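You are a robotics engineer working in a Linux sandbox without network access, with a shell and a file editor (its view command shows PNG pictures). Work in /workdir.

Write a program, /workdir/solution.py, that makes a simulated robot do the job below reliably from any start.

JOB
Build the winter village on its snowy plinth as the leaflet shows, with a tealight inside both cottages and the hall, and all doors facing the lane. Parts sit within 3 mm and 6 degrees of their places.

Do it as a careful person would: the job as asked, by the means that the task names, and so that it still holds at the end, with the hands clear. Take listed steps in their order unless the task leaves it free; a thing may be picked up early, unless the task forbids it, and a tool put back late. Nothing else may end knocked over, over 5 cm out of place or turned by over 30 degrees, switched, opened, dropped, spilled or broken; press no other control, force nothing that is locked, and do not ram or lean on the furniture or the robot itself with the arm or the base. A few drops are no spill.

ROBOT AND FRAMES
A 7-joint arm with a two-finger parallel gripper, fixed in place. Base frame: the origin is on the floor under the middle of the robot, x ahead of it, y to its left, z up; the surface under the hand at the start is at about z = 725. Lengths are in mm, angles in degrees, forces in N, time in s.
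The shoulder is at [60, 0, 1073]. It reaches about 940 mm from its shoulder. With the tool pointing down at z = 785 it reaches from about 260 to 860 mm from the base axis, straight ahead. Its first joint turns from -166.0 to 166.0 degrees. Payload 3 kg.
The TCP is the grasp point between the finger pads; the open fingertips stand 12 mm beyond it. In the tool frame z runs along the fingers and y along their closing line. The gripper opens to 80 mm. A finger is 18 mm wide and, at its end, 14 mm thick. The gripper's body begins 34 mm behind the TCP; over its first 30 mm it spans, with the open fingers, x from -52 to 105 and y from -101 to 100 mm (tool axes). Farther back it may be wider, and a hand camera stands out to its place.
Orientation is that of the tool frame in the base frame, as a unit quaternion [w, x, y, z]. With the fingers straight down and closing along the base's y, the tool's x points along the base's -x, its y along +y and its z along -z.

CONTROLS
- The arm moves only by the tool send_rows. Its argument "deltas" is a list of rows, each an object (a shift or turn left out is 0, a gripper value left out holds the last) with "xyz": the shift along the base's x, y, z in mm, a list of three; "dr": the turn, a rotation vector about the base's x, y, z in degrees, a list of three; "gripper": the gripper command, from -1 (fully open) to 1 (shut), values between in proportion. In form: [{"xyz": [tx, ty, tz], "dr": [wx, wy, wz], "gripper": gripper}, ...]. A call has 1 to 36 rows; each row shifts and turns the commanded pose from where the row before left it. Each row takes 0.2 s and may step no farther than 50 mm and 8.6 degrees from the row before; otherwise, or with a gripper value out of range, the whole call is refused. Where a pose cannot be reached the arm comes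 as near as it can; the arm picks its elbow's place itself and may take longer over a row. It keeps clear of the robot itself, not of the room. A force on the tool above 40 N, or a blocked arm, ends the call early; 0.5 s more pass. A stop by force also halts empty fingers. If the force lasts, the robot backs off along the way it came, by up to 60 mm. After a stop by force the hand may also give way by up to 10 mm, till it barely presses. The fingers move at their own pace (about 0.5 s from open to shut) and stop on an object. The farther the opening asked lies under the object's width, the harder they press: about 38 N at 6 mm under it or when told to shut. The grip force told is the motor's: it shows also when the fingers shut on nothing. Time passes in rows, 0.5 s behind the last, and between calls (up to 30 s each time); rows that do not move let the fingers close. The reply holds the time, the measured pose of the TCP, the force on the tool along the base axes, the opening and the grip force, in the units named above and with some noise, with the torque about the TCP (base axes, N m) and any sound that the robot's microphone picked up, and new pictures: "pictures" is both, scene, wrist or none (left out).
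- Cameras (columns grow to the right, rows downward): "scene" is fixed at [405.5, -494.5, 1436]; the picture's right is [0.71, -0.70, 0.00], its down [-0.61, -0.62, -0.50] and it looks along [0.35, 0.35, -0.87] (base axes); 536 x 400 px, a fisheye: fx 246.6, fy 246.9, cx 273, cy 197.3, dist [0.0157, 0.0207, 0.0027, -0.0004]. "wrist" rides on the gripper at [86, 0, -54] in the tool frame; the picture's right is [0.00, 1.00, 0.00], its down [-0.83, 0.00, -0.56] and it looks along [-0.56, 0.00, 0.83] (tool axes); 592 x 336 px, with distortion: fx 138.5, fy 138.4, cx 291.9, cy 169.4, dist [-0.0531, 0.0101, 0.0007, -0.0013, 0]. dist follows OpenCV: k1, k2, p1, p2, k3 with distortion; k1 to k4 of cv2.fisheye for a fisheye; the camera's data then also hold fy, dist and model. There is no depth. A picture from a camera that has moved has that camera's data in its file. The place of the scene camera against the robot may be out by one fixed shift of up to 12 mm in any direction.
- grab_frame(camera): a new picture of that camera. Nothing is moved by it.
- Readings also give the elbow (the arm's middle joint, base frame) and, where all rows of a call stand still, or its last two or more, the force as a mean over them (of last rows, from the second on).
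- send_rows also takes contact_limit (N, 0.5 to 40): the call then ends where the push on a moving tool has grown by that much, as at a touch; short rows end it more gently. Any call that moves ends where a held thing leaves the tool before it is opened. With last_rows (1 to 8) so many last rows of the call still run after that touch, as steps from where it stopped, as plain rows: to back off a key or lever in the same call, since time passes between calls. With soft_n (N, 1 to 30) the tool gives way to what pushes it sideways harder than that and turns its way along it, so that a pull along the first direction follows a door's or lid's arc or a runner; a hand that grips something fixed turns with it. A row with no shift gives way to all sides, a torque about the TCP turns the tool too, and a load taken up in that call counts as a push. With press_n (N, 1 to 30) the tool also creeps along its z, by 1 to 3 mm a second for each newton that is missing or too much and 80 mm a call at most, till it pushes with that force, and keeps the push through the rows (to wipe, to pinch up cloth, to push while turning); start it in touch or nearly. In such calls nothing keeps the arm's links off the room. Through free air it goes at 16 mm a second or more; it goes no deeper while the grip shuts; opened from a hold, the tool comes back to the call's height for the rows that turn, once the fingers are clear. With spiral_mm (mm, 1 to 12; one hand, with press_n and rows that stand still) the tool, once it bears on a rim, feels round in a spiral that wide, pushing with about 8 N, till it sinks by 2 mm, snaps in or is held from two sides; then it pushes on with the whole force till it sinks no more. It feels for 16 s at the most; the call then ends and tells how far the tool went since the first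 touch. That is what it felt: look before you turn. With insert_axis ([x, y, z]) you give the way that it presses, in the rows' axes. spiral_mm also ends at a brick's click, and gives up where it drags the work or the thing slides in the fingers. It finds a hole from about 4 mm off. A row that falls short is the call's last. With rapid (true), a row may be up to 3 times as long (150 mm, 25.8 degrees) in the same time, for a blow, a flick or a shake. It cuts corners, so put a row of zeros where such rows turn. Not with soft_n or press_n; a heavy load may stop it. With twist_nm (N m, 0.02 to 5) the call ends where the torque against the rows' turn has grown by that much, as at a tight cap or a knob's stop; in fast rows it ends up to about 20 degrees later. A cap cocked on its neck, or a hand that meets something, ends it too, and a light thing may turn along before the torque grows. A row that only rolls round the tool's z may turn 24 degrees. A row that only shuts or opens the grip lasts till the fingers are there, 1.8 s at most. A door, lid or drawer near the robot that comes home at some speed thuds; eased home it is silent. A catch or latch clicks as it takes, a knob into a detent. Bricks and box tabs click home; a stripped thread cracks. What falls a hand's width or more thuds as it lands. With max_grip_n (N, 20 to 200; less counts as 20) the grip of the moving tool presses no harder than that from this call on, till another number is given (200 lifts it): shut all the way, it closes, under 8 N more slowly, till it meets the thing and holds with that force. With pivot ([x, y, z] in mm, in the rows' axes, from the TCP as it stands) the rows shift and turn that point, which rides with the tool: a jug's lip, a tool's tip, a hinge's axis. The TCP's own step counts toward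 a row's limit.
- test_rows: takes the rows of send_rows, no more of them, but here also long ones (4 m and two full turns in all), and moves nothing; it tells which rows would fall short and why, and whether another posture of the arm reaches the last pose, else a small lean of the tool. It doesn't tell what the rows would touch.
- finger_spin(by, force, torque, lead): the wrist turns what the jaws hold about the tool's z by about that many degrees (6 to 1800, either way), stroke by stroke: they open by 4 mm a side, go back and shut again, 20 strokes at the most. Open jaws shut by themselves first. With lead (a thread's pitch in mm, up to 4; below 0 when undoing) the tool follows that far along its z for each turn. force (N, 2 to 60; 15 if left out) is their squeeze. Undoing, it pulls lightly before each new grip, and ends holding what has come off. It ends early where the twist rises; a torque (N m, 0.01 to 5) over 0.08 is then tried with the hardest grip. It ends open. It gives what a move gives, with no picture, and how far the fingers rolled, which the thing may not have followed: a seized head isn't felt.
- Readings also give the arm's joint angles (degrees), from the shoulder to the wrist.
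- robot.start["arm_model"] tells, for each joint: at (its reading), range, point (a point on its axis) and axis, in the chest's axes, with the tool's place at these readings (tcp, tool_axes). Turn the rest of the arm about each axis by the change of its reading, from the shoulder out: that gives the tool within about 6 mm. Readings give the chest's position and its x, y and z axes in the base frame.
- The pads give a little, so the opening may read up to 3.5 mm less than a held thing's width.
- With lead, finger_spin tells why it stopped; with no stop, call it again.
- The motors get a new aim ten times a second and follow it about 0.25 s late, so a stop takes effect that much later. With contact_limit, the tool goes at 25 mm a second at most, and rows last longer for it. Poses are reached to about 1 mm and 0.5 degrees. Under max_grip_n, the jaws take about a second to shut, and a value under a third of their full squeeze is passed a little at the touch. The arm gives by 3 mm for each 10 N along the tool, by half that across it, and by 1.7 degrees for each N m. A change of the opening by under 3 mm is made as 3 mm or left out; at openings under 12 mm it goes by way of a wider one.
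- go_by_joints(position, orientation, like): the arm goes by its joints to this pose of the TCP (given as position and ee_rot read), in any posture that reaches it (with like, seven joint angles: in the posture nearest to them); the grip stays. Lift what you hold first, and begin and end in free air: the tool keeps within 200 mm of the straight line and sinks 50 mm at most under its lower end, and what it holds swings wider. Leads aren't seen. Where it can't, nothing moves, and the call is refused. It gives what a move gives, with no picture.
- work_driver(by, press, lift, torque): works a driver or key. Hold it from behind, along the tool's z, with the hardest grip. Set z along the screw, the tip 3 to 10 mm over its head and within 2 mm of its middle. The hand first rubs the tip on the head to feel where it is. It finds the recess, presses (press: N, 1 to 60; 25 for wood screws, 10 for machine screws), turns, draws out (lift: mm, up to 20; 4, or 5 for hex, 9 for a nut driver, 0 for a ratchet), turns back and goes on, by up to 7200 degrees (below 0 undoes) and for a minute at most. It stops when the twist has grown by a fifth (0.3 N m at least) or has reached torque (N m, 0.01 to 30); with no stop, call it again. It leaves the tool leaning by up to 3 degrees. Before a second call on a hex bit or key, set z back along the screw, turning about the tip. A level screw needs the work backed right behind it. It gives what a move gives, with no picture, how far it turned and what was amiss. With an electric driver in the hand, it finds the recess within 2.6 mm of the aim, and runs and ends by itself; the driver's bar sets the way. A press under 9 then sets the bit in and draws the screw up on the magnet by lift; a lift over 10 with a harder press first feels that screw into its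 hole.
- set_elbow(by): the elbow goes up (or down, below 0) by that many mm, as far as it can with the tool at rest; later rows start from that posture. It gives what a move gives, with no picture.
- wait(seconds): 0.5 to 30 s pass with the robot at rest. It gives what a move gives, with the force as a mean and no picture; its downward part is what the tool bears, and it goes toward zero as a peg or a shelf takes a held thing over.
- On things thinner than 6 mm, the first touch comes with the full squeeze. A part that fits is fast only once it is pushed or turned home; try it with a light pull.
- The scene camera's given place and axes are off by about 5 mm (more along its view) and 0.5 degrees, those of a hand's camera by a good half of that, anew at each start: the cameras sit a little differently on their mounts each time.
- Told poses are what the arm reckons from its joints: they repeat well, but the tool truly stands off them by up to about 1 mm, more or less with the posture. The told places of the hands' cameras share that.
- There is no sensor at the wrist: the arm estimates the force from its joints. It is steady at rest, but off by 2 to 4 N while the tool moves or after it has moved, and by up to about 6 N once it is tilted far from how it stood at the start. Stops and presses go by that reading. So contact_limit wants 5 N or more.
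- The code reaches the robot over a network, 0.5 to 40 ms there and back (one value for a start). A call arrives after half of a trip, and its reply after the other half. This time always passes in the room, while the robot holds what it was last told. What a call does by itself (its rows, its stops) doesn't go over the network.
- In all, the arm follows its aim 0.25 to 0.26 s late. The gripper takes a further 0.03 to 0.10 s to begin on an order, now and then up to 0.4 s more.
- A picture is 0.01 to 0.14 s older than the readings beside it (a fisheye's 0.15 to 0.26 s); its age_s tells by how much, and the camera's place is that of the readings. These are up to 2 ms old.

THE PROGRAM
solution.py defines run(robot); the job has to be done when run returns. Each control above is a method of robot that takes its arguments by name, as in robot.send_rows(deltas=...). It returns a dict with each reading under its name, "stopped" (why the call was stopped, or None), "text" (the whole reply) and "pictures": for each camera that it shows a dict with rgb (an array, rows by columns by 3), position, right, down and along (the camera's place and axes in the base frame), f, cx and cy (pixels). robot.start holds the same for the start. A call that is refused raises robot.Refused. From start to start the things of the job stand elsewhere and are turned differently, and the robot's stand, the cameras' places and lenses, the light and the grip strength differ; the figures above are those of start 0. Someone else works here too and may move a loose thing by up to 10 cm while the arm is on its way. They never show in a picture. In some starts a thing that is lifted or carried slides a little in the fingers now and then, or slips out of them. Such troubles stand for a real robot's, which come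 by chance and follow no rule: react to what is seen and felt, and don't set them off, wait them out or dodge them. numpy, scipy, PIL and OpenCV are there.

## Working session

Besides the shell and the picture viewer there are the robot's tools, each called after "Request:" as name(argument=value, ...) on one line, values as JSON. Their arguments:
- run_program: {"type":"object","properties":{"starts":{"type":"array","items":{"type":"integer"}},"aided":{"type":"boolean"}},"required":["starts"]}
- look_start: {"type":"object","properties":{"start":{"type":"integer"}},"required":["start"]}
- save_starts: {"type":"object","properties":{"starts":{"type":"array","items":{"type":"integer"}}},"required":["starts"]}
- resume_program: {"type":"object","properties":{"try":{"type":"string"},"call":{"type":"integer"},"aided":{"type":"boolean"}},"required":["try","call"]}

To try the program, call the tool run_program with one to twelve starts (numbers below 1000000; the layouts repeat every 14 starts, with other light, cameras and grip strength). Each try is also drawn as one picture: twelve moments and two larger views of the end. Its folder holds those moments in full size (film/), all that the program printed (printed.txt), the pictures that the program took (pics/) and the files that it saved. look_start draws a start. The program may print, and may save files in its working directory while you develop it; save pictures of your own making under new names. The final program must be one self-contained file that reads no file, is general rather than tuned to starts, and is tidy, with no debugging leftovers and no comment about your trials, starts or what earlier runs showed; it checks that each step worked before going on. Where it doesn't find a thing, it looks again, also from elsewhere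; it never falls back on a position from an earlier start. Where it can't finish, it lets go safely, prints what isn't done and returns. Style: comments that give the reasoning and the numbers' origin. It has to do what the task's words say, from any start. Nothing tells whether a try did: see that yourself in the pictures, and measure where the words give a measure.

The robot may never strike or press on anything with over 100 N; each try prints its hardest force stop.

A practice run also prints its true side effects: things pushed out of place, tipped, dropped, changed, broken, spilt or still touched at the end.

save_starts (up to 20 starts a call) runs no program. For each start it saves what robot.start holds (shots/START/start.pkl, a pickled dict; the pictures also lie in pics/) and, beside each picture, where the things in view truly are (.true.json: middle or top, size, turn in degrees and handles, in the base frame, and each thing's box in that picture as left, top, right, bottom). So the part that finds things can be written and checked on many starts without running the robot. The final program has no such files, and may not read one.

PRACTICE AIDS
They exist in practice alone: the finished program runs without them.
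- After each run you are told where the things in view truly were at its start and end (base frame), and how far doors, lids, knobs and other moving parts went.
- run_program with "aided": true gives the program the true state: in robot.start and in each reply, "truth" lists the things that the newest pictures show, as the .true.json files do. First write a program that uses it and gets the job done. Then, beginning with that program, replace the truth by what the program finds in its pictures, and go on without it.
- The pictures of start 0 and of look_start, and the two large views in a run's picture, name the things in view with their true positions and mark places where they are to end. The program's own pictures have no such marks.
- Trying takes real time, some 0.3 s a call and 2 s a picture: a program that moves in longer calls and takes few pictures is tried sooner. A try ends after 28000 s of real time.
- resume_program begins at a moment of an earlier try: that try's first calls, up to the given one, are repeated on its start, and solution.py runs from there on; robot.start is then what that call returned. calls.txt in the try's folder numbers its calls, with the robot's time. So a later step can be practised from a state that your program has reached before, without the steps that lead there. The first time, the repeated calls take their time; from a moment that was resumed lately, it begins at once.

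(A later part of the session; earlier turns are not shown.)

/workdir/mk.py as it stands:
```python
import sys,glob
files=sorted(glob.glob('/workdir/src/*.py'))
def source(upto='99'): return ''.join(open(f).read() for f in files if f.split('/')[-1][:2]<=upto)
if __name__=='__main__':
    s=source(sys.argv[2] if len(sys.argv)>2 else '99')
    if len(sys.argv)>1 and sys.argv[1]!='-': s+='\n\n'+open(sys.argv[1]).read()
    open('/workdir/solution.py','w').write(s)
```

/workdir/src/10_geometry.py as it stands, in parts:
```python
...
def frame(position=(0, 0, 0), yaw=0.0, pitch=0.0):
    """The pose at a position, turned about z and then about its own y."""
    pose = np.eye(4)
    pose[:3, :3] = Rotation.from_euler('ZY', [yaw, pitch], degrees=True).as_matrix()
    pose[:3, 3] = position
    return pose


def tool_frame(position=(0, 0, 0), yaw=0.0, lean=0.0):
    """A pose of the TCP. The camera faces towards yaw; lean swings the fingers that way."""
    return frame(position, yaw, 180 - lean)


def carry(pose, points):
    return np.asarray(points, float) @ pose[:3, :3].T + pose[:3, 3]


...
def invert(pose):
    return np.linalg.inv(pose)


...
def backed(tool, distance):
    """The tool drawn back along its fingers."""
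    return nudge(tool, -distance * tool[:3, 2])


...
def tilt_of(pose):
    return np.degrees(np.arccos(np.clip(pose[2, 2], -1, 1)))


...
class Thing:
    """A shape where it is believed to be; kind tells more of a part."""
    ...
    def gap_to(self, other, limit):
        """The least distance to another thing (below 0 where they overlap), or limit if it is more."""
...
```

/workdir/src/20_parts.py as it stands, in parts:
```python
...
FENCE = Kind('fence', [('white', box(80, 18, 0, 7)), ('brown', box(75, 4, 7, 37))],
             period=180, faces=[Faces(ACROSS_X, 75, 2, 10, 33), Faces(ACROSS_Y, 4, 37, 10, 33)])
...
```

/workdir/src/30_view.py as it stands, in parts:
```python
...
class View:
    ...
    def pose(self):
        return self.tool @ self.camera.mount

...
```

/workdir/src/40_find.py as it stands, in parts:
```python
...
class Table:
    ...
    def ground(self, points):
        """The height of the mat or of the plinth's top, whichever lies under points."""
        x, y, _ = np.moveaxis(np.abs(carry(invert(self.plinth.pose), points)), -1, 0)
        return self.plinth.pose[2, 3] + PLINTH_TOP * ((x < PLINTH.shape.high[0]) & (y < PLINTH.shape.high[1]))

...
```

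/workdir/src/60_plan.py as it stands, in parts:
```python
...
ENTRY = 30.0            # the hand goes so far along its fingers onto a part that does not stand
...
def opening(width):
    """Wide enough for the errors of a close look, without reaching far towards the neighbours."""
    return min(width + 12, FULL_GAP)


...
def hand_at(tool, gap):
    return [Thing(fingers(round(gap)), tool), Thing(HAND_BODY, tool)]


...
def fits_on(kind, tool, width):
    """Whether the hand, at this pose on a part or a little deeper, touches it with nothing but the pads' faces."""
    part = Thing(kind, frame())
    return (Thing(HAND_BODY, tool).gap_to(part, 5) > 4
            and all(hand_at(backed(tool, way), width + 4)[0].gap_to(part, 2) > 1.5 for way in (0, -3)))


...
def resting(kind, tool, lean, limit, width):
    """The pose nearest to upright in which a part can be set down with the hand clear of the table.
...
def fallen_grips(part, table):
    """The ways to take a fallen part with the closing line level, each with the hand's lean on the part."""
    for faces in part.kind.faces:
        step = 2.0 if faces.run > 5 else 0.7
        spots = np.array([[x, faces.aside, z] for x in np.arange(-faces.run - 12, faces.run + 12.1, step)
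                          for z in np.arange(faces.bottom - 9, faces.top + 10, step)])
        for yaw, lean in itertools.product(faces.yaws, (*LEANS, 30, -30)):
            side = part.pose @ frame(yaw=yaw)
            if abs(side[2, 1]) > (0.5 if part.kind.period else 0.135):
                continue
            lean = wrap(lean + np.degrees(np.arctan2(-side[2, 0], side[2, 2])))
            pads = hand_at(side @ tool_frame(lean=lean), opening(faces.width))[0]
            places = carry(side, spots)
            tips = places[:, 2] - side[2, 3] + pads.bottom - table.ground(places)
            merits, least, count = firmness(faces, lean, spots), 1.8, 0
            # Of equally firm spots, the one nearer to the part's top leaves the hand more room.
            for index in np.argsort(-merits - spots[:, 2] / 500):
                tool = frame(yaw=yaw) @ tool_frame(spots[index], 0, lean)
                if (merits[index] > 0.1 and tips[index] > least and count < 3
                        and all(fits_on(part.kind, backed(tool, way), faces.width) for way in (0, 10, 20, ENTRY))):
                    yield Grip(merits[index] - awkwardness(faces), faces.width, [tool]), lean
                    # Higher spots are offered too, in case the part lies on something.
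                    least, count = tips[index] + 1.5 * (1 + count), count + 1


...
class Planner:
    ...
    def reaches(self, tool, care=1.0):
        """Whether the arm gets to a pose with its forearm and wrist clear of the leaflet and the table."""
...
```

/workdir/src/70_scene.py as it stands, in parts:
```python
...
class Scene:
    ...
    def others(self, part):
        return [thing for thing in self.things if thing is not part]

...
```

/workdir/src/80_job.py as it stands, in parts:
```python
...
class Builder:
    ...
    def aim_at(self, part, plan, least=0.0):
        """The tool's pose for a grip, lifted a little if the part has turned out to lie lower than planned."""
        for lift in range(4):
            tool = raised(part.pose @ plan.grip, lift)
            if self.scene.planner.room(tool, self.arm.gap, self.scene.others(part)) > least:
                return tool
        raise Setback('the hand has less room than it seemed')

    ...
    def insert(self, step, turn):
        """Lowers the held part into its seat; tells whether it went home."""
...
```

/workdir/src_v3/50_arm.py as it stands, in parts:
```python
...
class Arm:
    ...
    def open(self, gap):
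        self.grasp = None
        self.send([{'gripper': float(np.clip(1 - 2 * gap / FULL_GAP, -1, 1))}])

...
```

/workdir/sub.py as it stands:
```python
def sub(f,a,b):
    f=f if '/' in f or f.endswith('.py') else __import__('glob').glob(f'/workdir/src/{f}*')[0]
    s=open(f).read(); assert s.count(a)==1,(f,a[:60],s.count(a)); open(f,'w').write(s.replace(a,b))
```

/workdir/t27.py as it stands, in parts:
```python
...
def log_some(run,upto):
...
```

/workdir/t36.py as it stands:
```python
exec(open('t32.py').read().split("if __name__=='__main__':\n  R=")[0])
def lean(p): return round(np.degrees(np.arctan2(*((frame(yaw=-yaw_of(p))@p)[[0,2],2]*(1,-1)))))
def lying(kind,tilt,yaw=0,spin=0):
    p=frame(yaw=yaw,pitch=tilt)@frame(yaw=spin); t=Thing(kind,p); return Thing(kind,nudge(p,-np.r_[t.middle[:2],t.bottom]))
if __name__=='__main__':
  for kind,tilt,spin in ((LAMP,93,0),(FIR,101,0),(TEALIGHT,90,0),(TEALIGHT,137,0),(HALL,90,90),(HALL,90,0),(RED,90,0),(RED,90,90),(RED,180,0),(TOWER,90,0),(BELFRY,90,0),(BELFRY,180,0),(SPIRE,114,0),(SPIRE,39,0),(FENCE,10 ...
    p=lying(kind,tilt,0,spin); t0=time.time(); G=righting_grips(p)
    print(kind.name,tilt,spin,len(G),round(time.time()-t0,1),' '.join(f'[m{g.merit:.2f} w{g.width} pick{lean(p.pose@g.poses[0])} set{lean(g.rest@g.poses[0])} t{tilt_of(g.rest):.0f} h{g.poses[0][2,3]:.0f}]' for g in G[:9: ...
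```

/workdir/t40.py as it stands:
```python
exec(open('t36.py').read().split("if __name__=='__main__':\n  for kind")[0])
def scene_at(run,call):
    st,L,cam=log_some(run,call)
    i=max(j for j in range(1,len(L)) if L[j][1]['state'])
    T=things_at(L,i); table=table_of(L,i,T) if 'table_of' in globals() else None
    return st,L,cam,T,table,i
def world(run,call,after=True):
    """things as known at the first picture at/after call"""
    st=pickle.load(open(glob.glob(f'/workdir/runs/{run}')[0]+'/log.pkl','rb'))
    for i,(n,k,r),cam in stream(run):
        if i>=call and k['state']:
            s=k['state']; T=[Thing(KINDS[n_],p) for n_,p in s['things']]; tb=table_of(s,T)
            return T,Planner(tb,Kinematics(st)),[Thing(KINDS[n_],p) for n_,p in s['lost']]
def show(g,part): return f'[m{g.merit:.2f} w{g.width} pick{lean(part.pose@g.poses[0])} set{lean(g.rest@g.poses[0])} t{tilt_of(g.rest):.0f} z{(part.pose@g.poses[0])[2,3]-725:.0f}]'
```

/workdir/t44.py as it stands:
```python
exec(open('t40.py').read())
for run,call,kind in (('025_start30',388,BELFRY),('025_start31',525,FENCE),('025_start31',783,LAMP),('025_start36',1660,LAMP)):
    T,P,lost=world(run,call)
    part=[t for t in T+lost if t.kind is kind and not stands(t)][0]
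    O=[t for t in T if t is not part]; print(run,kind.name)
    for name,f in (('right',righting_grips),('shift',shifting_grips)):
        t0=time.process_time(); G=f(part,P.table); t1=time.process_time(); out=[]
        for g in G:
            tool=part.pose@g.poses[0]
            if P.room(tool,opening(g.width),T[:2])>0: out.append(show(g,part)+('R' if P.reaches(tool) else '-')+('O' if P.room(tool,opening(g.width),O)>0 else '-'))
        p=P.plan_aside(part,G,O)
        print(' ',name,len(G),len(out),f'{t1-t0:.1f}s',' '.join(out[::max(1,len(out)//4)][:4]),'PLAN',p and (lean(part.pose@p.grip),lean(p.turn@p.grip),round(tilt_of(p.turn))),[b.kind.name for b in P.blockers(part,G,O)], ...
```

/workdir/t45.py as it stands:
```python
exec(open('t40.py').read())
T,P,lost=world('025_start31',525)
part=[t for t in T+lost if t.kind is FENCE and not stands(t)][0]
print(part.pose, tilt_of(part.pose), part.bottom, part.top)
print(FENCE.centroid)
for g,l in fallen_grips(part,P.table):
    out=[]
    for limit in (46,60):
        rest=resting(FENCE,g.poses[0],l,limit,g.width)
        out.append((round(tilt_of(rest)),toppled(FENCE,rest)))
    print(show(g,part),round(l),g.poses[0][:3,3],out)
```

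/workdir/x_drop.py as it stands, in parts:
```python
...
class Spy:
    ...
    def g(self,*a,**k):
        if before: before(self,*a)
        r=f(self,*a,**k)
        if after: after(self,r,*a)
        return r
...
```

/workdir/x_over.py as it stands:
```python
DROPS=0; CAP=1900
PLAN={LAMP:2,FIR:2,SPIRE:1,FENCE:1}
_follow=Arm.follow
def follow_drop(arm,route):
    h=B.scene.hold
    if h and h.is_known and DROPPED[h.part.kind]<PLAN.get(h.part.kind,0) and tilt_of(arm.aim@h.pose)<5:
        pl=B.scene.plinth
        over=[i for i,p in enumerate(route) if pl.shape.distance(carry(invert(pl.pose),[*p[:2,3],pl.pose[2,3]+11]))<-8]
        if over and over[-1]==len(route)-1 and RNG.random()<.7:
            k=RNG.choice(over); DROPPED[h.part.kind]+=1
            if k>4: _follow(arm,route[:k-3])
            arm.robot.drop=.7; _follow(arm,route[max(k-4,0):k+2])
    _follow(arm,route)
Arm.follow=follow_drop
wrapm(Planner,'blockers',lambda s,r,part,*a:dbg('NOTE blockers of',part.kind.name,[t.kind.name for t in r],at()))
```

```bash
cd /workdir; cat > /tmp/e1.py <<'EOF'
import sys; sys.path.insert(0,'/workdir')
from sub import sub
sub('60','''def toppled(kind, rest):
    """The tilt at which a part ends if it is let go in a pose, and given a push of 7 degrees the wrong way."""''',
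'''def toppled(kind, rest, push):
    """The tilt at which a part ends if it is let go in a pose, and pushed by some degrees the wrong way."""''')
sub('60','round(tilt_of(rest)) + 7, 179','round(tilt_of(rest)) + push, 179')
sub('60','''        # The arm gets to a steeper lean in few places, so that is the second choice.
        for limit in (46, 60):
            rest = resting(part.kind, grip.poses[0], lean, limit, grip.width)
            end = toppled(part.kind, rest)
            if end < tilt_of(part.pose) - 20:
                found.append(grip._replace(merit=grip.merit - (end + abs(tilt_of(rest) - end)) / 100 - (limit - 46) / 70,
                                           rest=rest))
                break
''','''        # The arm gets to a steeper lean in few places, so that is the second choice, and a near thing the last.
        for limit, push, lack in ((46, 7, 0), (60, 7, 0.2), (60, 2, 0.5)):
            rest = resting(part.kind, grip.poses[0], lean, limit, grip.width)
            end = toppled(part.kind, rest, push)
            if end < tilt_of(part.pose) - 20:
                lack += (end + abs(tilt_of(rest) - end)) / 100
                found.append(grip._replace(merit=grip.merit - lack, rest=rest))
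                break
''')
sub('60','''        step = 2.0 if faces.run > 5 else 0.7
''','''        # A thin part that lies flat leaves the pads only a narrow band between itself and the table.
        step = 2.0 if faces.run > 5 else 1.0
''')
sub('60','''                room = min(room, (distance - least) / more)
                if room <= 0:
                    return room
        return room
''','''                room = min(room, (distance - least) / more)
                if room <= 0:
                    return 0.0
        return room
''')
sub('60','''    def room(self, tool, gap, things, care=1.0):
        """How freely the hand stands: 1 with ample room, 0 or less where it might touch.

        care scales what counts as ample.
        """
        room = 1.0
        for piece, least, more in zip(hand_at(tool, gap), (1.5, 4), (5.5 * care, 12 * care)):''',
'''    def room(self, tool, gap, things, care=1.0, margins=(1.5, 4)):
        """How freely the hand stands: 1 with ample room, 0 where it might touch.

        care scales what counts as ample, and margins are the least for the fingers and for the body.
        """
        room = 1.0
        for piece, least, more in zip(hand_at(tool, gap), margins, (5.5 * care, 12 * care)):''')
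sub('80','''    def aim_at(self, part, plan, least=0.0):''','''    def aim_at(self, part, plan, **margins):''')
sub('80','''self.scene.others(part)) > least:''','''self.scene.others(part), **margins):''')
sub('80','''self.aim_at(part, plan, -0.15)''','''self.aim_at(part, plan, margins=(0.7, 2))''')
EOF
python /tmp/e1.py; sed -i 's/toppled(FENCE,rest)/toppled(FENCE,rest,2)/' t45.py; python t44.py 2>&1 | cut -c1-600; grep -n "room(" src/*.py
```

```text
025_start30 belfry
  right 36 29 1.2s [m0.83 w38 pick-45 set30 t15 z19]R- [m0.74 w38 pick-35 set31 t24 z19]RO [m0.33 w38 pick-24 set31 t35 z19]RO [m0.23 w38 pick12 set-46 t32 z25]RO PLAN (30, -46, 14) [] 5.1s
  shift 66 52 1.1s [m0.98 w38 pick0 set0 t90 z19]RO [m0.86 w38 pick12 set12 t90 z21]RO [m0.73 w38 pick-30 set-30 t90 z19]RO [m0.66 w38 pick-35 set-35 t90 z21]RO PLAN (0, 0, 90) [] 2.5s
025_start31 fence
  right 2 1 1.8s [m-0.61 w75 pick24 set-56 t28 z19]RO PLAN (24, -56, 28) [] 2.2s
  shift 18 17 1.7s [m0.02 w75 pick0 set0 t108 z16]RO [m-0.09 w75 pick-12 set-12 t108 z17]RO [m-0.23 w75 pick12 set12 t108 z19]RO [m-0.34 w75 pick24 set24 t108 z19]RO PLAN (0, 0, 108) [] 1.1s
025_start31 lamp
  right 16 11 1.2s [m0.20 w17 pick-45 set41 t0 z39]R- [m0.13 w17 pick-45 set41 t0 z41]R- [m0.04 w17 pick-30 set46 t10 z41]R- [m-0.06 w17 pick12 set-60 t14 z38]R- PLAN None ['hall', 'long roof'] 0.6s
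  shift 38 32 1.1s [m0.30 w17 pick0 set0 t86 z37]R- [m0.12 w17 pick-12 set-12 t86 z40]R- [m-0.04 w17 pick24 set24 t86 z41]-- [m-0.10 w17 pick-35 set-35 t86 z40]R- PLAN None ['blue cottage', 'short roof'] 1.6s
025_start36 lamp
  right 12 9 1.1s [m0.17 w17 pick-45 set43 t0 z39]R- [m0.07 w17 pick-30 set46 t12 z39]R- [m-0.13 w17 pick24 set-60 t4 z41]R- [m-0.47 w17 pick-24 set48 t16 z39]R- PLAN None ['hall', 'long roof', 'tower', 'belfry', 'spire'] 0.4s
  shift 32 26 1.0s [m0.31 w17 pick0 set0 t88 z36]R- [m0.15 w17 pick12 set12 t88 z38]R- [m0.06 w17 pick12 set12 t88 z40]R- [m-0.06 w17 pick-30 set-30 t88 z39]-- PLAN None ['red cottage', 'short roof', 'spire'] 0.8s
src/60_plan.py:213:    def room(self, tool, gap, things, care=1.0, margins=(1.5, 4)):
src/60_plan.py:250:            room = self.room(tool, gap, things, care)
src/60_plan.py:252:                room = min(room, self.room(entry_to(tool, part), gap, things, care))
src/60_plan.py:278:                                    and min(self.room(tool, gap, [thing]) for tool in tools) <= 0])
src/70_scene.py:100:            if (self.planner.room(pose, self.arm.gap, self.things + self.unfound) > 0.9
src/80_job.py:29:            if self.scene.planner.room(tool, self.arm.gap, self.scene.others(part), **margins):
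```

```bash
cd /workdir; cp -r src src_v4; (cat x_stat.py; echo; cat x_over.py) > x_drop.py; python mk.py x_drop.py; python -c "import solution"
```

```text
(no output)
```

Request:
run_program(starts=[30,31,35,36], aided=true)

```text
start 30: the program ran to its end; ended at 2445 s after 1391 calls; force stops 0; side effects: none; picture: runs/026_start30/film.png
truly, at the start (base frame, mm): snowy plinth middle [392.0, -93.0, 736.0], turned 97.0 degrees; battery tealight middle [662.0, 42.0, 743.0], turned -67.0 degrees; red cottage middle [372.0, -421.0, 756.0], turned 96.0 degrees; short snowy roof middle [588.0, -627.0, 754.0], turned 124.0 degrees; battery tealight middle [618.0, -71.0, 743.0], turned 142.0 degrees; cream church hall middle [383.0, 416.0, 756.0], turned 144.0 degrees; long snowy roof middle [413.0, 281.0, 755.0], turned -26.0 degrees; battery tealight middle [661.0, -231.0, 743.0], turned 43.0 degrees; blue cottage middle [584.0, 152.0, 756.0], turned -20.0 degrees; short snowy roof middle [670.0, -442.0, 754.0], turned 91.0 degrees; cream church tower middle [576.0, 374.0, 769.0], turned -59.0 degrees; brown belfry middle [296.0, 219.0, 744.0], turned 158.0 degrees; teal spire middle [531.0, 265.0, 756.0], turned 60.0 degrees; green wooden fir middle [544.0, -393.0, 762.0], turned -76.0 degrees; green wooden fir middle [454.0, -512.0, 762.0], turned -179.0 degrees; green wooden fir middle [564.0, -169.0, 762.0], turned 60.0 degrees
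truly, at the end (base frame, mm): snowy plinth middle [392.0, -93.0, 736.0], turned 97.0 degrees; red cottage middle [373.0, -261.0, 771.0], turned 97.0 degrees; short snowy roof middle [332.0, 70.0, 824.0], turned 97.0 degrees; cream church hall middle [338.0, -65.0, 771.0], turned 97.0 degrees; long snowy roof middle [337.0, -65.0, 825.0], turned 97.0 degrees; blue cottage middle [332.0, 69.0, 771.0], turned 97.0 degrees; short snowy roof middle [373.0, -261.0, 824.0], turned 97.0 degrees; cream church tower middle [350.0, -161.0, 784.0], turned 98.0 degrees; brown belfry middle [350.0, -160.0, 840.0], turned 98.0 degrees; teal spire middle [350.0, -160.0, 884.0], turned 8.0 degrees; green wooden fir middle [477.0, -274.0, 777.0], turned -52.0 degrees; green wooden fir middle [430.0, 98.0, 777.0], turned 158.0 degrees; green wooden fir middle [398.0, 17.0, 777.0], turned -75.0 degrees; black lamp post middle [449.0, -10.0, 777.0], turned 19.0 degrees; black lamp post middle [468.0, -202.0, 777.0], turned 147.0 degrees; brown picket fence middle [458.0, -120.0, 759.0], turned 97.0 degrees
{}
cpu 474 built 18 calls 1381 + 5

start 31: the program ran to its end; ended at 2156 s after 1134 calls; force stops 0; side effects: none; picture: runs/026_start31/film.png
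truly, at the start (base frame, mm): snowy plinth middle [391.0, -161.0, 736.0], turned 87.0 degrees; battery tealight middle [629.0, -44.0, 743.0], turned 17.0 degrees; red cottage middle [642.0, -633.0, 756.0], turned -21.0 degrees; short snowy roof middle [336.0, -564.0, 754.0], turned -26.0 degrees; battery tealight middle [583.0, -125.0, 743.0], turned 174.0 degrees; cream church hall middle [312.0, 224.0, 756.0], turned 31.0 degrees; long snowy roof middle [478.0, 163.0, 755.0], turned -61.0 degrees; battery tealight middle [587.0, -342.0, 743.0], turned -122.0 degrees; blue cottage middle [679.0, 285.0, 756.0], turned 82.0 degrees; short snowy roof middle [414.0, -675.0, 754.0], turned 89.0 degrees; cream church tower middle [316.0, 350.0, 769.0], turned 3.0 degrees; brown belfry middle [610.0, 59.0, 744.0], turned -127.0 degrees; teal spire middle [567.0, 337.0, 756.0], turned -14.0 degrees; green wooden fir middle [641.0, -439.0, 762.0], turned -22.0 degrees; green wooden fir middle [594.0, -537.0, 762.0], turned -91.0 degrees; green wooden fir middle [718.0, -542.0, 762.0], turned 166.0 degrees
truly, at the end (base frame, mm): snowy plinth middle [391.0, -161.0, 736.0], turned 87.0 degrees; red cottage middle [343.0, -325.0, 771.0], turned 87.0 degrees; short snowy roof middle [359.0, 8.0, 824.0], turned -92.0 degrees; cream church hall middle [343.0, -126.0, 771.0], turned 87.0 degrees; long snowy roof middle [343.0, -125.0, 825.0], turned -92.0 degrees; blue cottage middle [359.0, 8.0, 771.0], turned 87.0 degrees; short snowy roof middle [344.0, -325.0, 824.0], turned 87.0 degrees; cream church tower middle [338.0, -221.0, 784.0], turned 87.0 degrees; brown belfry middle [338.0, -221.0, 840.0], turned 178.0 degrees; teal spire middle [337.0, -222.0, 884.0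], turned -92.0 degrees; green wooden fir middle [416.0, -54.0, 777.0], turned -54.0 degrees; green wooden fir middle [443.0, -354.0, 777.0], turned 24.0 degrees; green wooden fir middle [461.0, 21.0, 777.0], turned -5.0 degrees; black lamp post middle [446.0, -282.0, 777.0], turned -125.0 degrees; black lamp post middle [462.0, -89.0, 777.0], turned 173.0 degrees; brown picket fence middle [400.0, -392.0, 744.0], turned 3.0 degrees
{'fence': 'the hand has no room or reach to take it'}
cpu 576 built 17 calls 1130 + 4

start 35: the program ran to its end; ended at 1540 s after 915 calls; force stops 0; side effects: none; picture: runs/026_start35/film.png
truly, at the start (base frame, mm): snowy plinth middle [484.0, 259.0, 736.0], turned -44.0 degrees; battery tealight middle [240.0, 623.0, 743.0], turned 121.0 degrees; red cottage middle [946.0, 54.0, 756.0], turned -147.0 degrees; short snowy roof middle [827.0, 219.0, 754.0], turned 48.0 degrees; battery tealight middle [737.0, 124.0, 743.0], turned -13.0 degrees; cream church hall middle [272.0, 220.0, 756.0], turned 158.0 degrees; long snowy roof middle [416.0, 706.0, 755.0], turned -18.0 degrees; battery tealight middle [545.0, 418.0, 743.0], turned 35.0 degrees; blue cottage middle [308.0, 471.0, 756.0], turned 136.0 degrees; short snowy roof middle [659.0, -98.0, 754.0], turned 78.0 degrees; cream church tower middle [67.0, 662.0, 769.0], turned -33.0 degrees; brown belfry middle [178.0, 386.0, 744.0], turned 105.0 degrees; teal spire middle [193.0, 470.0, 756.0], turned -96.0 degrees; green wooden fir middle [405.0, 65.0, 762.0], turned -153.0 degrees; green wooden fir middle [650.0, 306.0, 762.0], turned 156.0 degrees; green wooden fir middle [729.0, -45.0, 762.0], turned 151.0 degrees
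truly, at the end (base frame, mm): snowy plinth middle [484.0, 259.0, 736.0], turned -44.0 degrees; red cottage middle [394.0, 403.0, 771.0], turned -44.0 degrees; short snowy roof middle [631.0, 170.0, 824.0], turned -44.0 degrees; cream church hall middle [543.0, 271.0, 771.0], turned -45.0 degrees; long snowy roof middle [543.0, 272.0, 825.0], turned 135.0 degrees; blue cottage middle [631.0, 170.0, 771.0], turned -44.0 degrees; short snowy roof middle [394.0, 403.0, 824.0], turned -44.0 degrees; cream church tower middle [475.0, 338.0, 784.0], turned -44.0 degrees; brown belfry middle [474.0, 338.0, 840.0], turned 46.0 degrees; teal spire middle [475.0, 338.0, 884.0], turned -134.0 degrees; green wooden fir middle [305.0, 348.0, 777.0], turned 163.0 degrees; green wooden fir middle [572.0, 84.0, 777.0], turned 12.0 degrees; green wooden fir middle [546.0, 169.0, 777.0], turned 117.0 degrees; black lamp post middle [356.0, 297.0, 777.0], turned -23.0 degrees; black lamp post middle [490.0, 157.0, 777.0], turned 113.0 degrees; brown picket fence middle [416.0, 239.0, 759.0], turned 136.0 degrees
{}
cpu 292 built 18 calls 912 + 3

start 36: the program ran to its end; ended at 1483 s after 864 calls; force stops 0; side effects: none; picture: runs/026_start36/film.png
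truly, at the start (base frame, mm): snowy plinth middle [433.0, 250.0, 736.0], turned -40.0 degrees; battery tealight middle [599.0, 387.0, 743.0], turned -121.0 degrees; red cottage middle [822.0, 84.0, 756.0], turned 30.0 degrees; short snowy roof middle [678.0, 64.0, 754.0], turned -87.0 degrees; battery tealight middle [396.0, 584.0, 743.0], turned 179.0 degrees; cream church hall middle [167.0, 460.0, 756.0], turned -34.0 degrees; long snowy roof middle [279.0, 554.0, 755.0], turned -171.0 degrees; battery tealight middle [457.0, 451.0, 743.0], turned -149.0 degrees; blue cottage middle [362.0, 779.0, 756.0], turned 47.0 degrees; short snowy roof middle [692.0, -86.0, 754.0], turned -76.0 degrees; cream church tower middle [220.0, 631.0, 769.0], turned -51.0 degrees; brown belfry middle [47.0, 460.0, 744.0], turned 134.0 degrees; teal spire middle [39.0, 545.0, 756.0], turned 49.0 degrees; green wooden fir middle [754.0, -11.0, 762.0], turned 177.0 degrees; green wooden fir middle [814.0, 338.0, 762.0], turned 21.0 degrees; green wooden fir middle [675.0, 282.0, 762.0], turned -113.0 degrees
truly, at the end (base frame, mm): snowy plinth middle [433.0, 250.0, 736.0], turned -40.0 degrees; red cottage middle [332.0, 387.0, 771.0], turned -40.0 degrees; short snowy roof middle [589.0, 174.0, 824.0], turned -40.0 degrees; cream church hall middle [492.0, 267.0, 771.0], turned -40.0 degrees; long snowy roof middle [491.0, 267.0, 825.0], turned 140.0 degrees; blue cottage middle [588.0, 174.0, 771.0], turned -40.0 degrees; short snowy roof middle [332.0, 386.0, 824.0], turned -40.0 degrees; cream church tower middle [417.0, 328.0, 784.0], turned -40.0 degrees; brown belfry middle [417.0, 329.0, 840.0], turned -40.0 degrees; teal spire middle [417.0, 330.0, 884.0], turned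 -40.0 degrees; green wooden fir middle [247.0, 325.0, 777.0], turned 136.0 degrees; green wooden fir middle [535.0, 85.0, 777.0], turned 41.0 degrees; green wooden fir middle [503.0, 166.0, 777.0], turned -168.0 degrees; black lamp post middle [303.0, 278.0, 777.0], turned 85.0 degrees; black lamp post middle [447.0, 150.0, 777.0], turned 122.0 degrees; brown picket fence middle [366.0, 225.0, 759.0], turned 140.0 degrees
{}
cpu 287 built 18 calls 860 + 4
```

```bash
cd /workdir; python ev.py 026_start31 | cut -c1-700 | tail -60
```

```text
== 026_start31 19 | last:  INSPECTED call 1128 t 2148.3 17
!it is not between the fingers@63; lost tealight@65 e84 t0/0; seek tealight@83 m0.99 e1 t2/0; slid hall@203 17. e3 t0/0; slid hall@206 17. e3 t0/0; spiral@210; aside@345 t0; 
DROP spire@404; !it slipped in the fingers@405; lost spire@405 e134 t0/0; seek spire@423 m0.95 e2 t1/0; 
DROP fence@456; !it slipped in the fingers@457; lost fence@457; seek fence@474 m0.89; NOTE blockers of fence [] call 474 t 811.2; aside@492 t0; NOTE blockers of fence [] call 492 t 852.7; lost fence@492; !the hand has no room or reach to@492; seek fence@509 m0.75; NOTE blockers of fence [] call 509 t 883.2; lost fence@509; !the hand has no room or reach to@509; seek fence@525 m0.94; NOTE blockers of fence [] call 525 t 923.0; lost fence@525; !the hand has no room or reach to@525; seek fence@540 m0.96; NOTE blockers of fence [] call 540 t 958.1; lost fence@540; !the hand has no room or reach to@540; seek fence@553 m0.98; NOTE blockers of fence [] call 553 t 994.0; lost fence@553; !the hand ha
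DROP lamp@697; !it slipped in the fingers@698; lost lamp@698; seek lamp@716 m0.9; NOTE blockers of lamp ['hall', 'long roof'] call 716 t 1362.2; aside@737 t0; NOTE blockers of lamp ['hall'] call 737 t 1412.5; aside@756 t0; aside@782 t0; 
DROP lamp@859; !it slipped in the fingers@860; lost lamp@860 e195 t0/0; seek lamp@878 m1.21; NOTE blockers of fence [] call 903 t 1678.7; lost fence@903; !the fence lies in its seat@903; seek fence@916 m0.93; NOTE blockers of fence [] call 916 t 1703.0; lost fence@916; !the fence lies in its seat@916; seek fence@929 m0.96; NOTE blockers of fence [] call 929 t 1733.4; lost fence@929; !the fence lies in its seat@929; seek fence@942 m0.9; NOTE blockers of fence [] call 942 t 1765.9; lost fence@942; !the fence lies in its seat@942; seek fence@955 m0.88; NOTE blockers of fence [] call 955 t 1801.0; lost fence@955; !the fence lies in its seat@955; seek fence@968 m0.9; NOTE blockers of fence [] cal
```

```bash
cd /workdir; cat t27.py | head -40; cat > t46.py <<'EOF'
exec(open('t40.py').read())
for call in (474,509,540):
    T,P,lost=world('026_start31',call+1)
    fs=[t for t in T+lost if t.kind is FENCE]
    for part in fs:
        print(call,tilt_of(part.pose),carry(invert(T[0].pose),part.middle),part.bottom,part.top,(invert(T[0].pose)@part.pose)[:3,:3].round(2).tolist())
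        O=[t for t in T if t is not part]
        for name,f in (('right',righting_grips),('shift',shifting_grips)):
            G=f(part,P.table); print(name,len(G),[show(g,part)+('R' if P.reaches(part.pose@g.poses[0]) else '-')+str(round(P.room(part.pose@g.poses[0],opening(g.width),T[:2]),2)) for g in G[:6]])
EOF
python t46.py; python t27.py 026_start31 505 510 w | cut -c1-200
```

```text
import sys
exec(open('dev.py').read())
KINDS={s.kind.name:s.kind for s in STEPS}; KINDS.update(plinth=PLINTH,leaflet=LEAFLET)
def log_some(run,upto):
    import re,ast
    d=glob.glob(f'/workdir/runs/{run}')[0]; f=open(d+'/log.pkl','rb'); st=pickle.load(f); L=[None]
    while len(L)<=upto:
        try: L.append(pickle.load(f))
        except Exception: break
    cam=Camera(st); m=re.search(r'mount (\[.*?\])',open(d+'/debug.txt').read())
    if m: cam.mount=nudge(cam.told_mount,np.array(ast.literal_eval(m.group(1))))
    return st,L,cam
def things_at(L,i):
    s=L[i][1]['state']; return [Thing(KINDS[n],p) for n,p in s['things']] if s else []
def pic(L,cam,i,k=1,half=None,centre=None,marks=True):
    v=View(cam,L[i][2]); s=L[i][1]['state']; T=things_at(L,i)
    if s and s['hold']: T=T+[Thing(KINDS[s['hold'][0]],v.tool@s['hold'][1])]
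    c=carry(v.tool,[0,0,20]) if centre is None else centre
    im=overlay(v,[t for t in T if t.kind not in (PLINTH,LEAFLET) and marks],k,others=T,crop=half and (c,half)); cv2.putText(im,str(i),(3,14),0,.5,(0,255,255),1); return im
if __name__=='__main__':
    a,b=int(sys.argv[2]),int(sys.argv[3]); st,L,cam=log_some(sys.argv[1],b)
    P=[i for i in range(a,min(b+1,len(L))) if L[i][2]['pictures']]
    if len(sys.argv)>4 and 't' in sys.argv[4]:
        for i in range(a,min(b+1,len(L))):
            n,k,r=L[i]; print(i,n[:4],len(k.get('deltas',[])),'PIC' if r['pictures'] else '',k.get('contact_limit',''),r['t'],r['position'],round(yaw_of(told_pose(r))),r['wrist_force'],r['finger_gap'],r['finger_force'],(r['stopped'] or '')[:60])
    if len(sys.argv)>4 and 'w' in sys.argv[4]: tile([pic(L,cam,i,1,marks='n' not in sys.argv[4]) for i in P],2)
    else: tile([pic(L,cam,i,2,75,marks=len(sys.argv)<5 or 'n' not in sys.argv[4]) for i in P],4)
474 48.13719678265191 [-229.17  -20.61   18.62] 724.3636100118902 757.3153010866403 [[0.09, 0.66, 0.74], [-1.0, 0.06, 0.07], [-0.0, -0.74, 0.67]]
right 50 ['[m0.21 w75 pick12 set-36 t0 z23]R0.0', '[m0.21 w75 pick-24 set24 t0 z23]R0.0', '[m0.21 w75 pick24 set-24 t0 z23]R0.0', '[m0.20 w75 pick-45 set3 t0 z23]-0.0', '[m0.20 w75 pick45 set-3 t0 z23]-0.0', '[m0.20 w75 pick-30 set18 t0 z23]-0.0']
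shift 66 ['[m0.19 w75 pick0 set0 t48 z23]R0.0', '[m0.19 w75 pick0 set0 t48 z23]R0.0', '[m0.16 w75 pick0 set0 t48 z26]R0.0', '[m0.16 w75 pick0 set0 t48 z26]R0.0', '[m0.11 w75 pick12 set12 t48 z23]R0.0', '[m0.11 w75 pick-12 set-12 t48 z23]R0.0']
509 73.5414248808908 [-231.48  -20.33   18.89] 729.2437130435317 751.4464243331539 [[0.1, 0.28, 0.95], [-1.0, 0.01, 0.1], [0.02, -0.96, 0.28]]
right 31 ['[m0.21 w75 pick-45 set29 t0 z21]-0.0', '[m0.21 w75 pick45 set-29 t0 z21]-0.0', '[m0.21 w75 pick35 set-39 t0 z21]-0.0', '[m0.20 w75 pick30 set-44 t0 z21]-0.0', '[m0.19 w75 pick30 set-44 t0 z23]-0.0', '[m0.18 w75 pick35 set-39 t0 z23]-0.0']
shift 66 ['[m0.20 w75 pick0 set0 t74 z19]R0.0', '[m0.20 w75 pick0 set0 t74 z19]R0.0', '[m0.17 w75 pick0 set0 t74 z21]R0.0', '[m0.17 w75 pick0 set0 t74 z21]R0.0', '[m0.12 w75 pick0 set0 t74 z24]R0.0', '[m0.12 w75 pick0 set0 t74 z24]R0.0']
540 54.97135560613037 [-229.    -20.11   16.32] 723.1353963006906 753.4270855475288 [[0.1, 0.57, 0.81], [-1.0, 0.06, 0.08], [-0.0, -0.82, 0.57]]
right 44 ['[m0.21 w75 pick-24 set31 t0 z20]R0.0', '[m0.21 w75 pick24 set-31 t0 z20]R0.0', '[m0.21 w75 pick-45 set10 t0 z20]-0.0', '[m0.21 w75 pick45 set-10 t0 z20]-0.0', '[m0.21 w75 pick-30 set25 t0 z20]-0.0', '[m0.21 w75 pick30 set-25 t0 z20]-0.0']
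shift 66 ['[m0.19 w75 pick0 set0 t55 z20]R0.0', '[m0.19 w75 pick0 set0 t55 z20]R0.0', '[m0.17 w75 pick0 set0 t55 z22]R0.0', '[m0.17 w75 pick0 set0 t55 z22]R0.0', '[m0.11 w75 pick0 set0 t55 z25]R0.0', '[m0.11 w75 pick0 set0 t55 z25]R0.0']
```

```bash
cd /workdir; python t27.py 026_start31 495 510 | cut -c1-200; python - <<'EOF'
exec(open('/workdir/t40.py').read())
st,L,cam=log_some('026_start31',1135)
for i in (457,460,474,509,540,1130):
    if i<len(L):
        for j in range(i,0,-1):
            t=[x for x in L[j][2].get('truth',[]) if 'fence' in x['name']]
            if t: print(i,j,{k:v for k,v in t[0].items() if k in('centre','yaw','tilt','size')}); break
EOF
```

```text
(no output)
```

View /workdir/v/a.png

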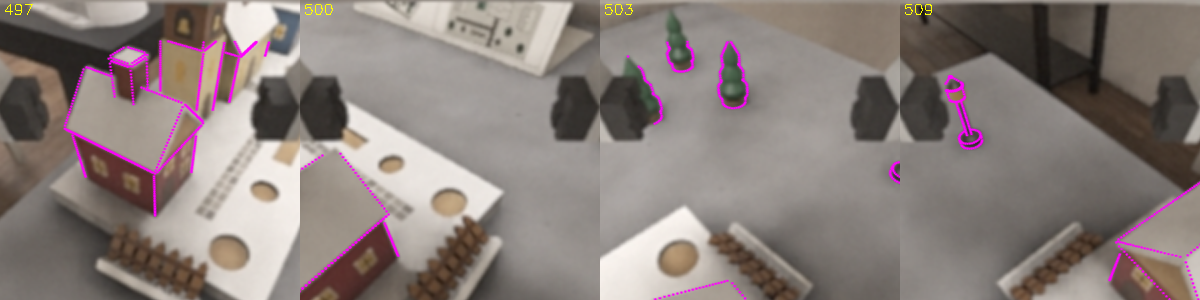

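```bash
cd /workdir; cat src/10_geometry.py | sed -n 95,257p; grep -n "def ground" -A8 src/40_find.py
```

```text
    """The corners of a turned solid, from (diameter, height) pairs."""
    return np.vstack([ring(diameter, z) for diameter, z in profile])


def prism(section, length, axis):
    """The corners of a solid with the given (across, z) section that runs along x or y."""
    corners = np.array([[end, across, z] for across, z in section for end in (-length / 2, length / 2)])
    return corners if axis == 'x' else corners[:, [1, 0, 2]]


def edge_samples(start, end, left, right, spacing):
    """Rows of point, direction and the two faces' normals along an edge, clear of its corners."""
    length = np.linalg.norm(end - start)
    count = max(1, int(length / spacing) - 1)
    along = (np.arange(count) + 1) / (count + 1)
    points = start + along[:, None] * (end - start)
    return np.c_[points, np.tile(np.r_[(end - start) / length, left, right], (count, 1))]


class Solid:
    """A convex piece of a thing, in one colour."""

    def __init__(self, corners, colour=None):
        self.hull = ConvexHull(corners)
        self.corners = self.hull.points[self.hull.vertices]
        self.planes = np.unique(self.hull.equations.round(4), axis=0)
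        self.colour = colour

    @property
    def centroid(self):
        apex = self.corners.mean(axis=0)
        triangles = self.hull.points[self.hull.simplices] - apex
        return apex + np.average(triangles.sum(axis=1) / 4, axis=0, weights=np.abs(np.linalg.det(triangles)))

    def edges(self, spacing):
        normals, rows = self.hull.equations[:, :3], []
        for face, neighbours in enumerate(self.hull.neighbors):
            for corner, other in enumerate(neighbours):
                if other > face and normals[face] @ normals[other] < 0.9999:
                    ends = self.hull.points[np.delete(self.hull.simplices[face], corner)]
                    rows.append(edge_samples(*ends, normals[face], normals[other], spacing))
        return np.vstack(rows)

    def skin(self, spacing):
        """Rows of point and normal, strewn evenly over the surface."""
        triangles = self.hull.points[self.hull.simplices]
        areas = np.linalg.norm(np.cross(*(triangles[:, 1:] - triangles[:, :1]).swapaxes(0, 1)), axis=1) / 2
        count = np.arange(int(areas.sum() / spacing ** 2) + 1)
        faces = np.searchsorted(areas.cumsum() / areas.sum(), (count + 0.5) / len(count))
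        # Steps of irrational length fill a square without clumps; it is folded onto the triangle.
        spots = np.sort(count[:, None] * (0.7549, 0.5698) % 1, axis=1)
        shares = np.diff(spots, prepend=0, append=1, axis=1)
        return np.c_[(shares[:, :, None] * triangles[faces]).sum(axis=1), self.hull.equations[faces, :3]]

    def distance(self, points):
        """How far points lie outside (a little short of the truth beyond edges and corners)."""
        return (points @ self.planes[:, :3].T + self.planes[:, 3]).max(axis=-1)

    def span(self, starts, ways, grow=0):
        """The least and greatest t for which start + t * way lies in the solid, grown by so much."""
        depth = starts @ self.planes[:, :3].T + self.planes[:, 3] - grow
        rate = ways @ self.planes[:, :3].T
        crossing = -depth / np.where(np.abs(rate) < 1e-9, 1e-9, rate)
        return np.where(rate <= -1e-9, crossing, 0).max(axis=1), np.where(rate > -1e-9, crossing, np.inf).min(axis=1)

    def hides(self, points, eye, grow):
        """Whether the solid, grown by so much, lies on the lines of sight from eye to points."""
        enter, leave = self.span(points, eye - points, grow)
        return enter < leave.clip(None, 1)


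class Shape:
    """Solids with hollows for the fingers, and rims round openings (anticlockwise from outside)."""

    def __init__(self, solids, rims=(), hollows=(), spacing=2.0, dark=False):
        self.solids = [Solid(corners, colour) for colour, corners in solids]
        self.hollows = [Solid(corners) for corners in hollows]
        self.rims, self.dark, self.spacing = rims, dark, spacing
        self.corners = np.vstack([solid.corners for solid in self.solids])
        self.low, self.high = self.corners.min(axis=0), self.corners.max(axis=0)
        self.middle = (self.low + self.high) / 2
        self.size = np.linalg.norm(self.corners - self.middle, axis=1).max()
        rows = [solid.edges(spacing) for solid in self.solids]
        for rim in rims:
            out = unit(np.cross(rim[1] - rim[0], rim[2] - rim[1]))
            for start, end in zip(rim, np.roll(rim, -1, axis=0)):
                rows.append(edge_samples(start, end, out, unit(np.cross(out, end - start)), spacing))
        self.edges = np.vstack(rows)
        self.outline = np.vstack([self.corners, self.edges[:, :3]])

    def distance(self, points):
        return np.min([solid.distance(points) for solid in self.solids], axis=0)

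    def clearance(self, points):
        """Like distance, but hollows count as outside."""
        return np.max([self.distance(points)] + [-hollow.distance(points) for hollow in self.hollows], axis=0)

    def hides(self, points, eye, grow):
        return np.any([solid.hides(points, eye, grow) for solid in self.solids], axis=0)

    @functools.cache
    def cloud(self, spacing):
        """Points all over the shape, its edges and corners included, about so far apart."""
        points = np.vstack([self.outline] + [solid.skin(spacing / 2)[:, :3] for solid in self.solids])
        return points[np.unique((points / spacing).round(), axis=0, return_index=True)[1]]

    def seen_edges(self, eye):
        """The edge samples that show from eye: outlines and sharp creases that nothing covers."""
        sight = unit(eye - self.edges[:, :3])
        left, right = ((self.edges[:, i:i + 3] * sight).sum(axis=1) for i in (6, 9))
        sharp = (self.edges[:, 6:9] * self.edges[:, 9:]).sum(axis=1) < 0.85
        edges = self.edges[(np.maximum(left, right) > 0) & (sharp | (left * right < 0))]
        edges = edges[~self.hides(edges[:, :3], eye, -0.1)]
        if self.dark:
            # On a dark thing, an edge with more of the thing behind it does not show.
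            edges = edges[~self.hides(edges[:, :3], 2 * edges[:, :3] - eye, -0.1)]
        return edges


class Thing:
    """A shape where it is believed to be; kind tells more of a part."""

    def __init__(self, kind, pose):
        self.kind, self.shape, self.pose = kind, getattr(kind, 'shape', kind), pose

    @property
    def middle(self):
        return carry(self.pose, self.shape.middle)

    @property
    def corners(self):
        return carry(self.pose, self.shape.corners)

    @property
    def top(self):
        return self.corners[:, 2].max()

    @property
    def bottom(self):
        return self.corners[:, 2].min()

    def distance_to(self, point):
        """Over the table, from the thing's middle."""
        return np.linalg.norm(self.middle[:2] - point[:2])

    def hides(self, points, eye, grow=0):
        back = invert(self.pose)
        return self.shape.hides(carry(back, points), carry(back, eye), grow)

    def depth_in(self, other):
        """How deep the thing reaches into another one's outline."""
        return -other.shape.distance(carry(invert(other.pose) @ self.pose, self.shape.outline)).min()

    def gap_to(self, other, limit):
        """The least distance to another thing (below 0 where they overlap), or limit if it is more."""
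        if np.linalg.norm(self.middle - other.middle) < self.shape.size + other.shape.size + limit:
            into = invert(other.pose) @ self.pose
            for shape, points in ((other.shape, carry(into, self.shape.outline)),
                                  (self.shape, carry(invert(into), other.shape.corners))):
                near = points[((points > shape.low - abs(limit)) & (points < shape.high + abs(limit))).all(axis=1)]
                if len(near):
                    limit = min(limit, shape.clearance(near).min())
        return limit
161:    def ground(self, points):
162-        """The height of the mat or of the plinth's top, whichever lies under points."""
163-        x, y, _ = np.moveaxis(np.abs(carry(invert(self.plinth.pose), points)), -1, 0)
164-        return self.plinth.pose[2, 3] + PLINTH_TOP * ((x < PLINTH.shape.high[0]) & (y < PLINTH.shape.high[1]))
165-
166-    def likeness(self, thing, views, others=()):
167-        """How well the thing's colours fill its outline in the views and end there (up to 1).
168-
169-        None if no view shows enough of it.
```

```bash
cd /workdir; cat > /tmp/e1.py <<'EOF'
import sys; sys.path.insert(0,'/workdir')
from sub import sub
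sub('60','''            places = carry(side, spots)
            tips = places[:, 2] - side[2, 3] + pads.bottom - table.ground(places)
''','''            tips = carry(side, spots)[:, 2] - side[2, 3] + pads.bottom - table.pose[2, 3]
''')
sub('60','''                tool = frame(yaw=yaw) @ tool_frame(spots[index], 0, lean)
                if (merits[index] > 0.1 and tips[index] > least and count < 3
                        and all(fits_on(part.kind, backed(tool, way), faces.width) for way in (0, 10, 20, ENTRY))):
''','''                if merits[index] < 0.1 or tips[index] < least or count == 3:
                    continue
                tool = frame(yaw=yaw) @ tool_frame(spots[index], 0, lean)
                if (Thing(pads.shape, part.pose @ tool).gap_to(table.plinth, 2) == 2
                        and all(fits_on(part.kind, backed(tool, way), faces.width) for way in (0, 10, 20, ENTRY))):
''')
EOF
python /tmp/e1.py; sed -i 's/^            G=f(part,P.table); print(name,len(G),/            t0=time.process_time(); G=f(part,P.table); p=P.plan_aside(part,G,O); print(name,len(G),round(time.process_time()-t0,1),p and (round(p.merit,2),lean(part.pose@p.grip),round(tilt_of(p.turn))),/' t46.py; python t46.py | cut -c1-330; python t44.py | cut -c1-400
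```

```text
474 48.13719678265191 [-229.17  -20.61   18.62] 724.3636100118902 757.3153010866403 [[0.09, 0.66, 0.74], [-1.0, 0.06, 0.07], [-0.0, -0.74, 0.67]]
right 2 2.3 None ['[m-0.20 w75 pick0 set-46 t2 z36]R1.0', '[m-0.30 w75 pick0 set37 t11 z36]R1.0']
shift 2 1.9 None ['[m-0.18 w75 pick0 set0 t48 z36]R1.0', '[m-0.18 w75 pick0 set0 t48 z36]R1.0']
509 73.5414248808908 [-231.48  -20.33   18.89] 729.2437130435317 751.4464243331539 [[0.1, 0.28, 0.95], [-1.0, 0.01, 0.1], [0.02, -0.96, 0.28]]
right 0 2.1 None []
shift 0 2.8 None []
540 54.97135560613037 [-229.    -20.11   16.32] 723.1353963006906 753.4270855475288 [[0.1, 0.57, 0.81], [-1.0, 0.06, 0.08], [-0.0, -0.82, 0.57]]
right 0 1.8 None []
shift 0 1.9 None []
025_start30 belfry
  right 36 29 0.5s [m0.83 w38 pick-45 set30 t15 z19]R- [m0.74 w38 pick-35 set31 t24 z19]RO [m0.33 w38 pick-24 set31 t35 z19]RO [m0.23 w38 pick12 set-46 t32 z25]RO PLAN (30, -46, 14) [] 4.6s
  shift 66 52 0.4s [m0.98 w38 pick0 set0 t90 z19]RO [m0.86 w38 pick12 set12 t90 z21]RO [m0.73 w38 pick-30 set-30 t90 z19]RO [m0.66 w38 pick-35 set-35 t90 z21]RO PLAN (0, 0, 90) [] 2.4s
025_start31 fence
  right 2 1 0.8s [m-0.61 w75 pick24 set-56 t28 z19]RO PLAN (24, -56, 28) [] 1.7s
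  shift 18 17 0.6s [m0.02 w75 pick0 set0 t108 z16]RO [m-0.09 w75 pick-12 set-12 t108 z17]RO [m-0.23 w75 pick12 set12 t108 z19]RO [m-0.34 w75 pick24 set24 t108 z19]RO PLAN (0, 0, 108) [] 1.1s
025_start31 lamp
  right 12 9 1.5s [m0.18 w17 pick-45 set41 t0 z40]R- [m0.09 w17 pick-30 set46 t10 z40]R- [m-0.07 w17 pick12 set-60 t14 z38]R- [m-0.12 w17 pick-24 set48 t14 z39]R- PLAN None ['hall', 'long roof'] 0.4s
  shift 34 30 1.4s [m0.30 w17 pick0 set0 t86 z37]R- [m0.17 w17 pick12 set12 t86 z39]-- [m-0.00 w17 pick24 set24 t86 z39]-- [m-0.06 w17 pick-30 set-30 t86 z40]R- PLAN None ['hall', 'long roof'] 1.1s
025_start36 lamp
  right 12 9 1.8s [m0.17 w17 pick-45 set43 t0 z39]R- [m0.07 w17 pick-30 set46 t12 z39]R- [m-0.13 w17 pick24 set-60 t4 z41]R- [m-0.47 w17 pick-24 set48 t16 z39]R- PLAN None ['hall', 'long roof', 'tower', 'belfry', 'spire'] 0.4s
  shift 32 26 1.8s [m0.31 w17 pick0 set0 t88 z36]R- [m0.15 w17 pick12 set12 t88 z38]R- [m0.06 w17 pick12 set12 t88 z40]R- [m-0.06 w17 pick-30 set-30 t88 z39]-- PLAN None ['red cottage', 'short roof', 'spire'] 0.8s
```

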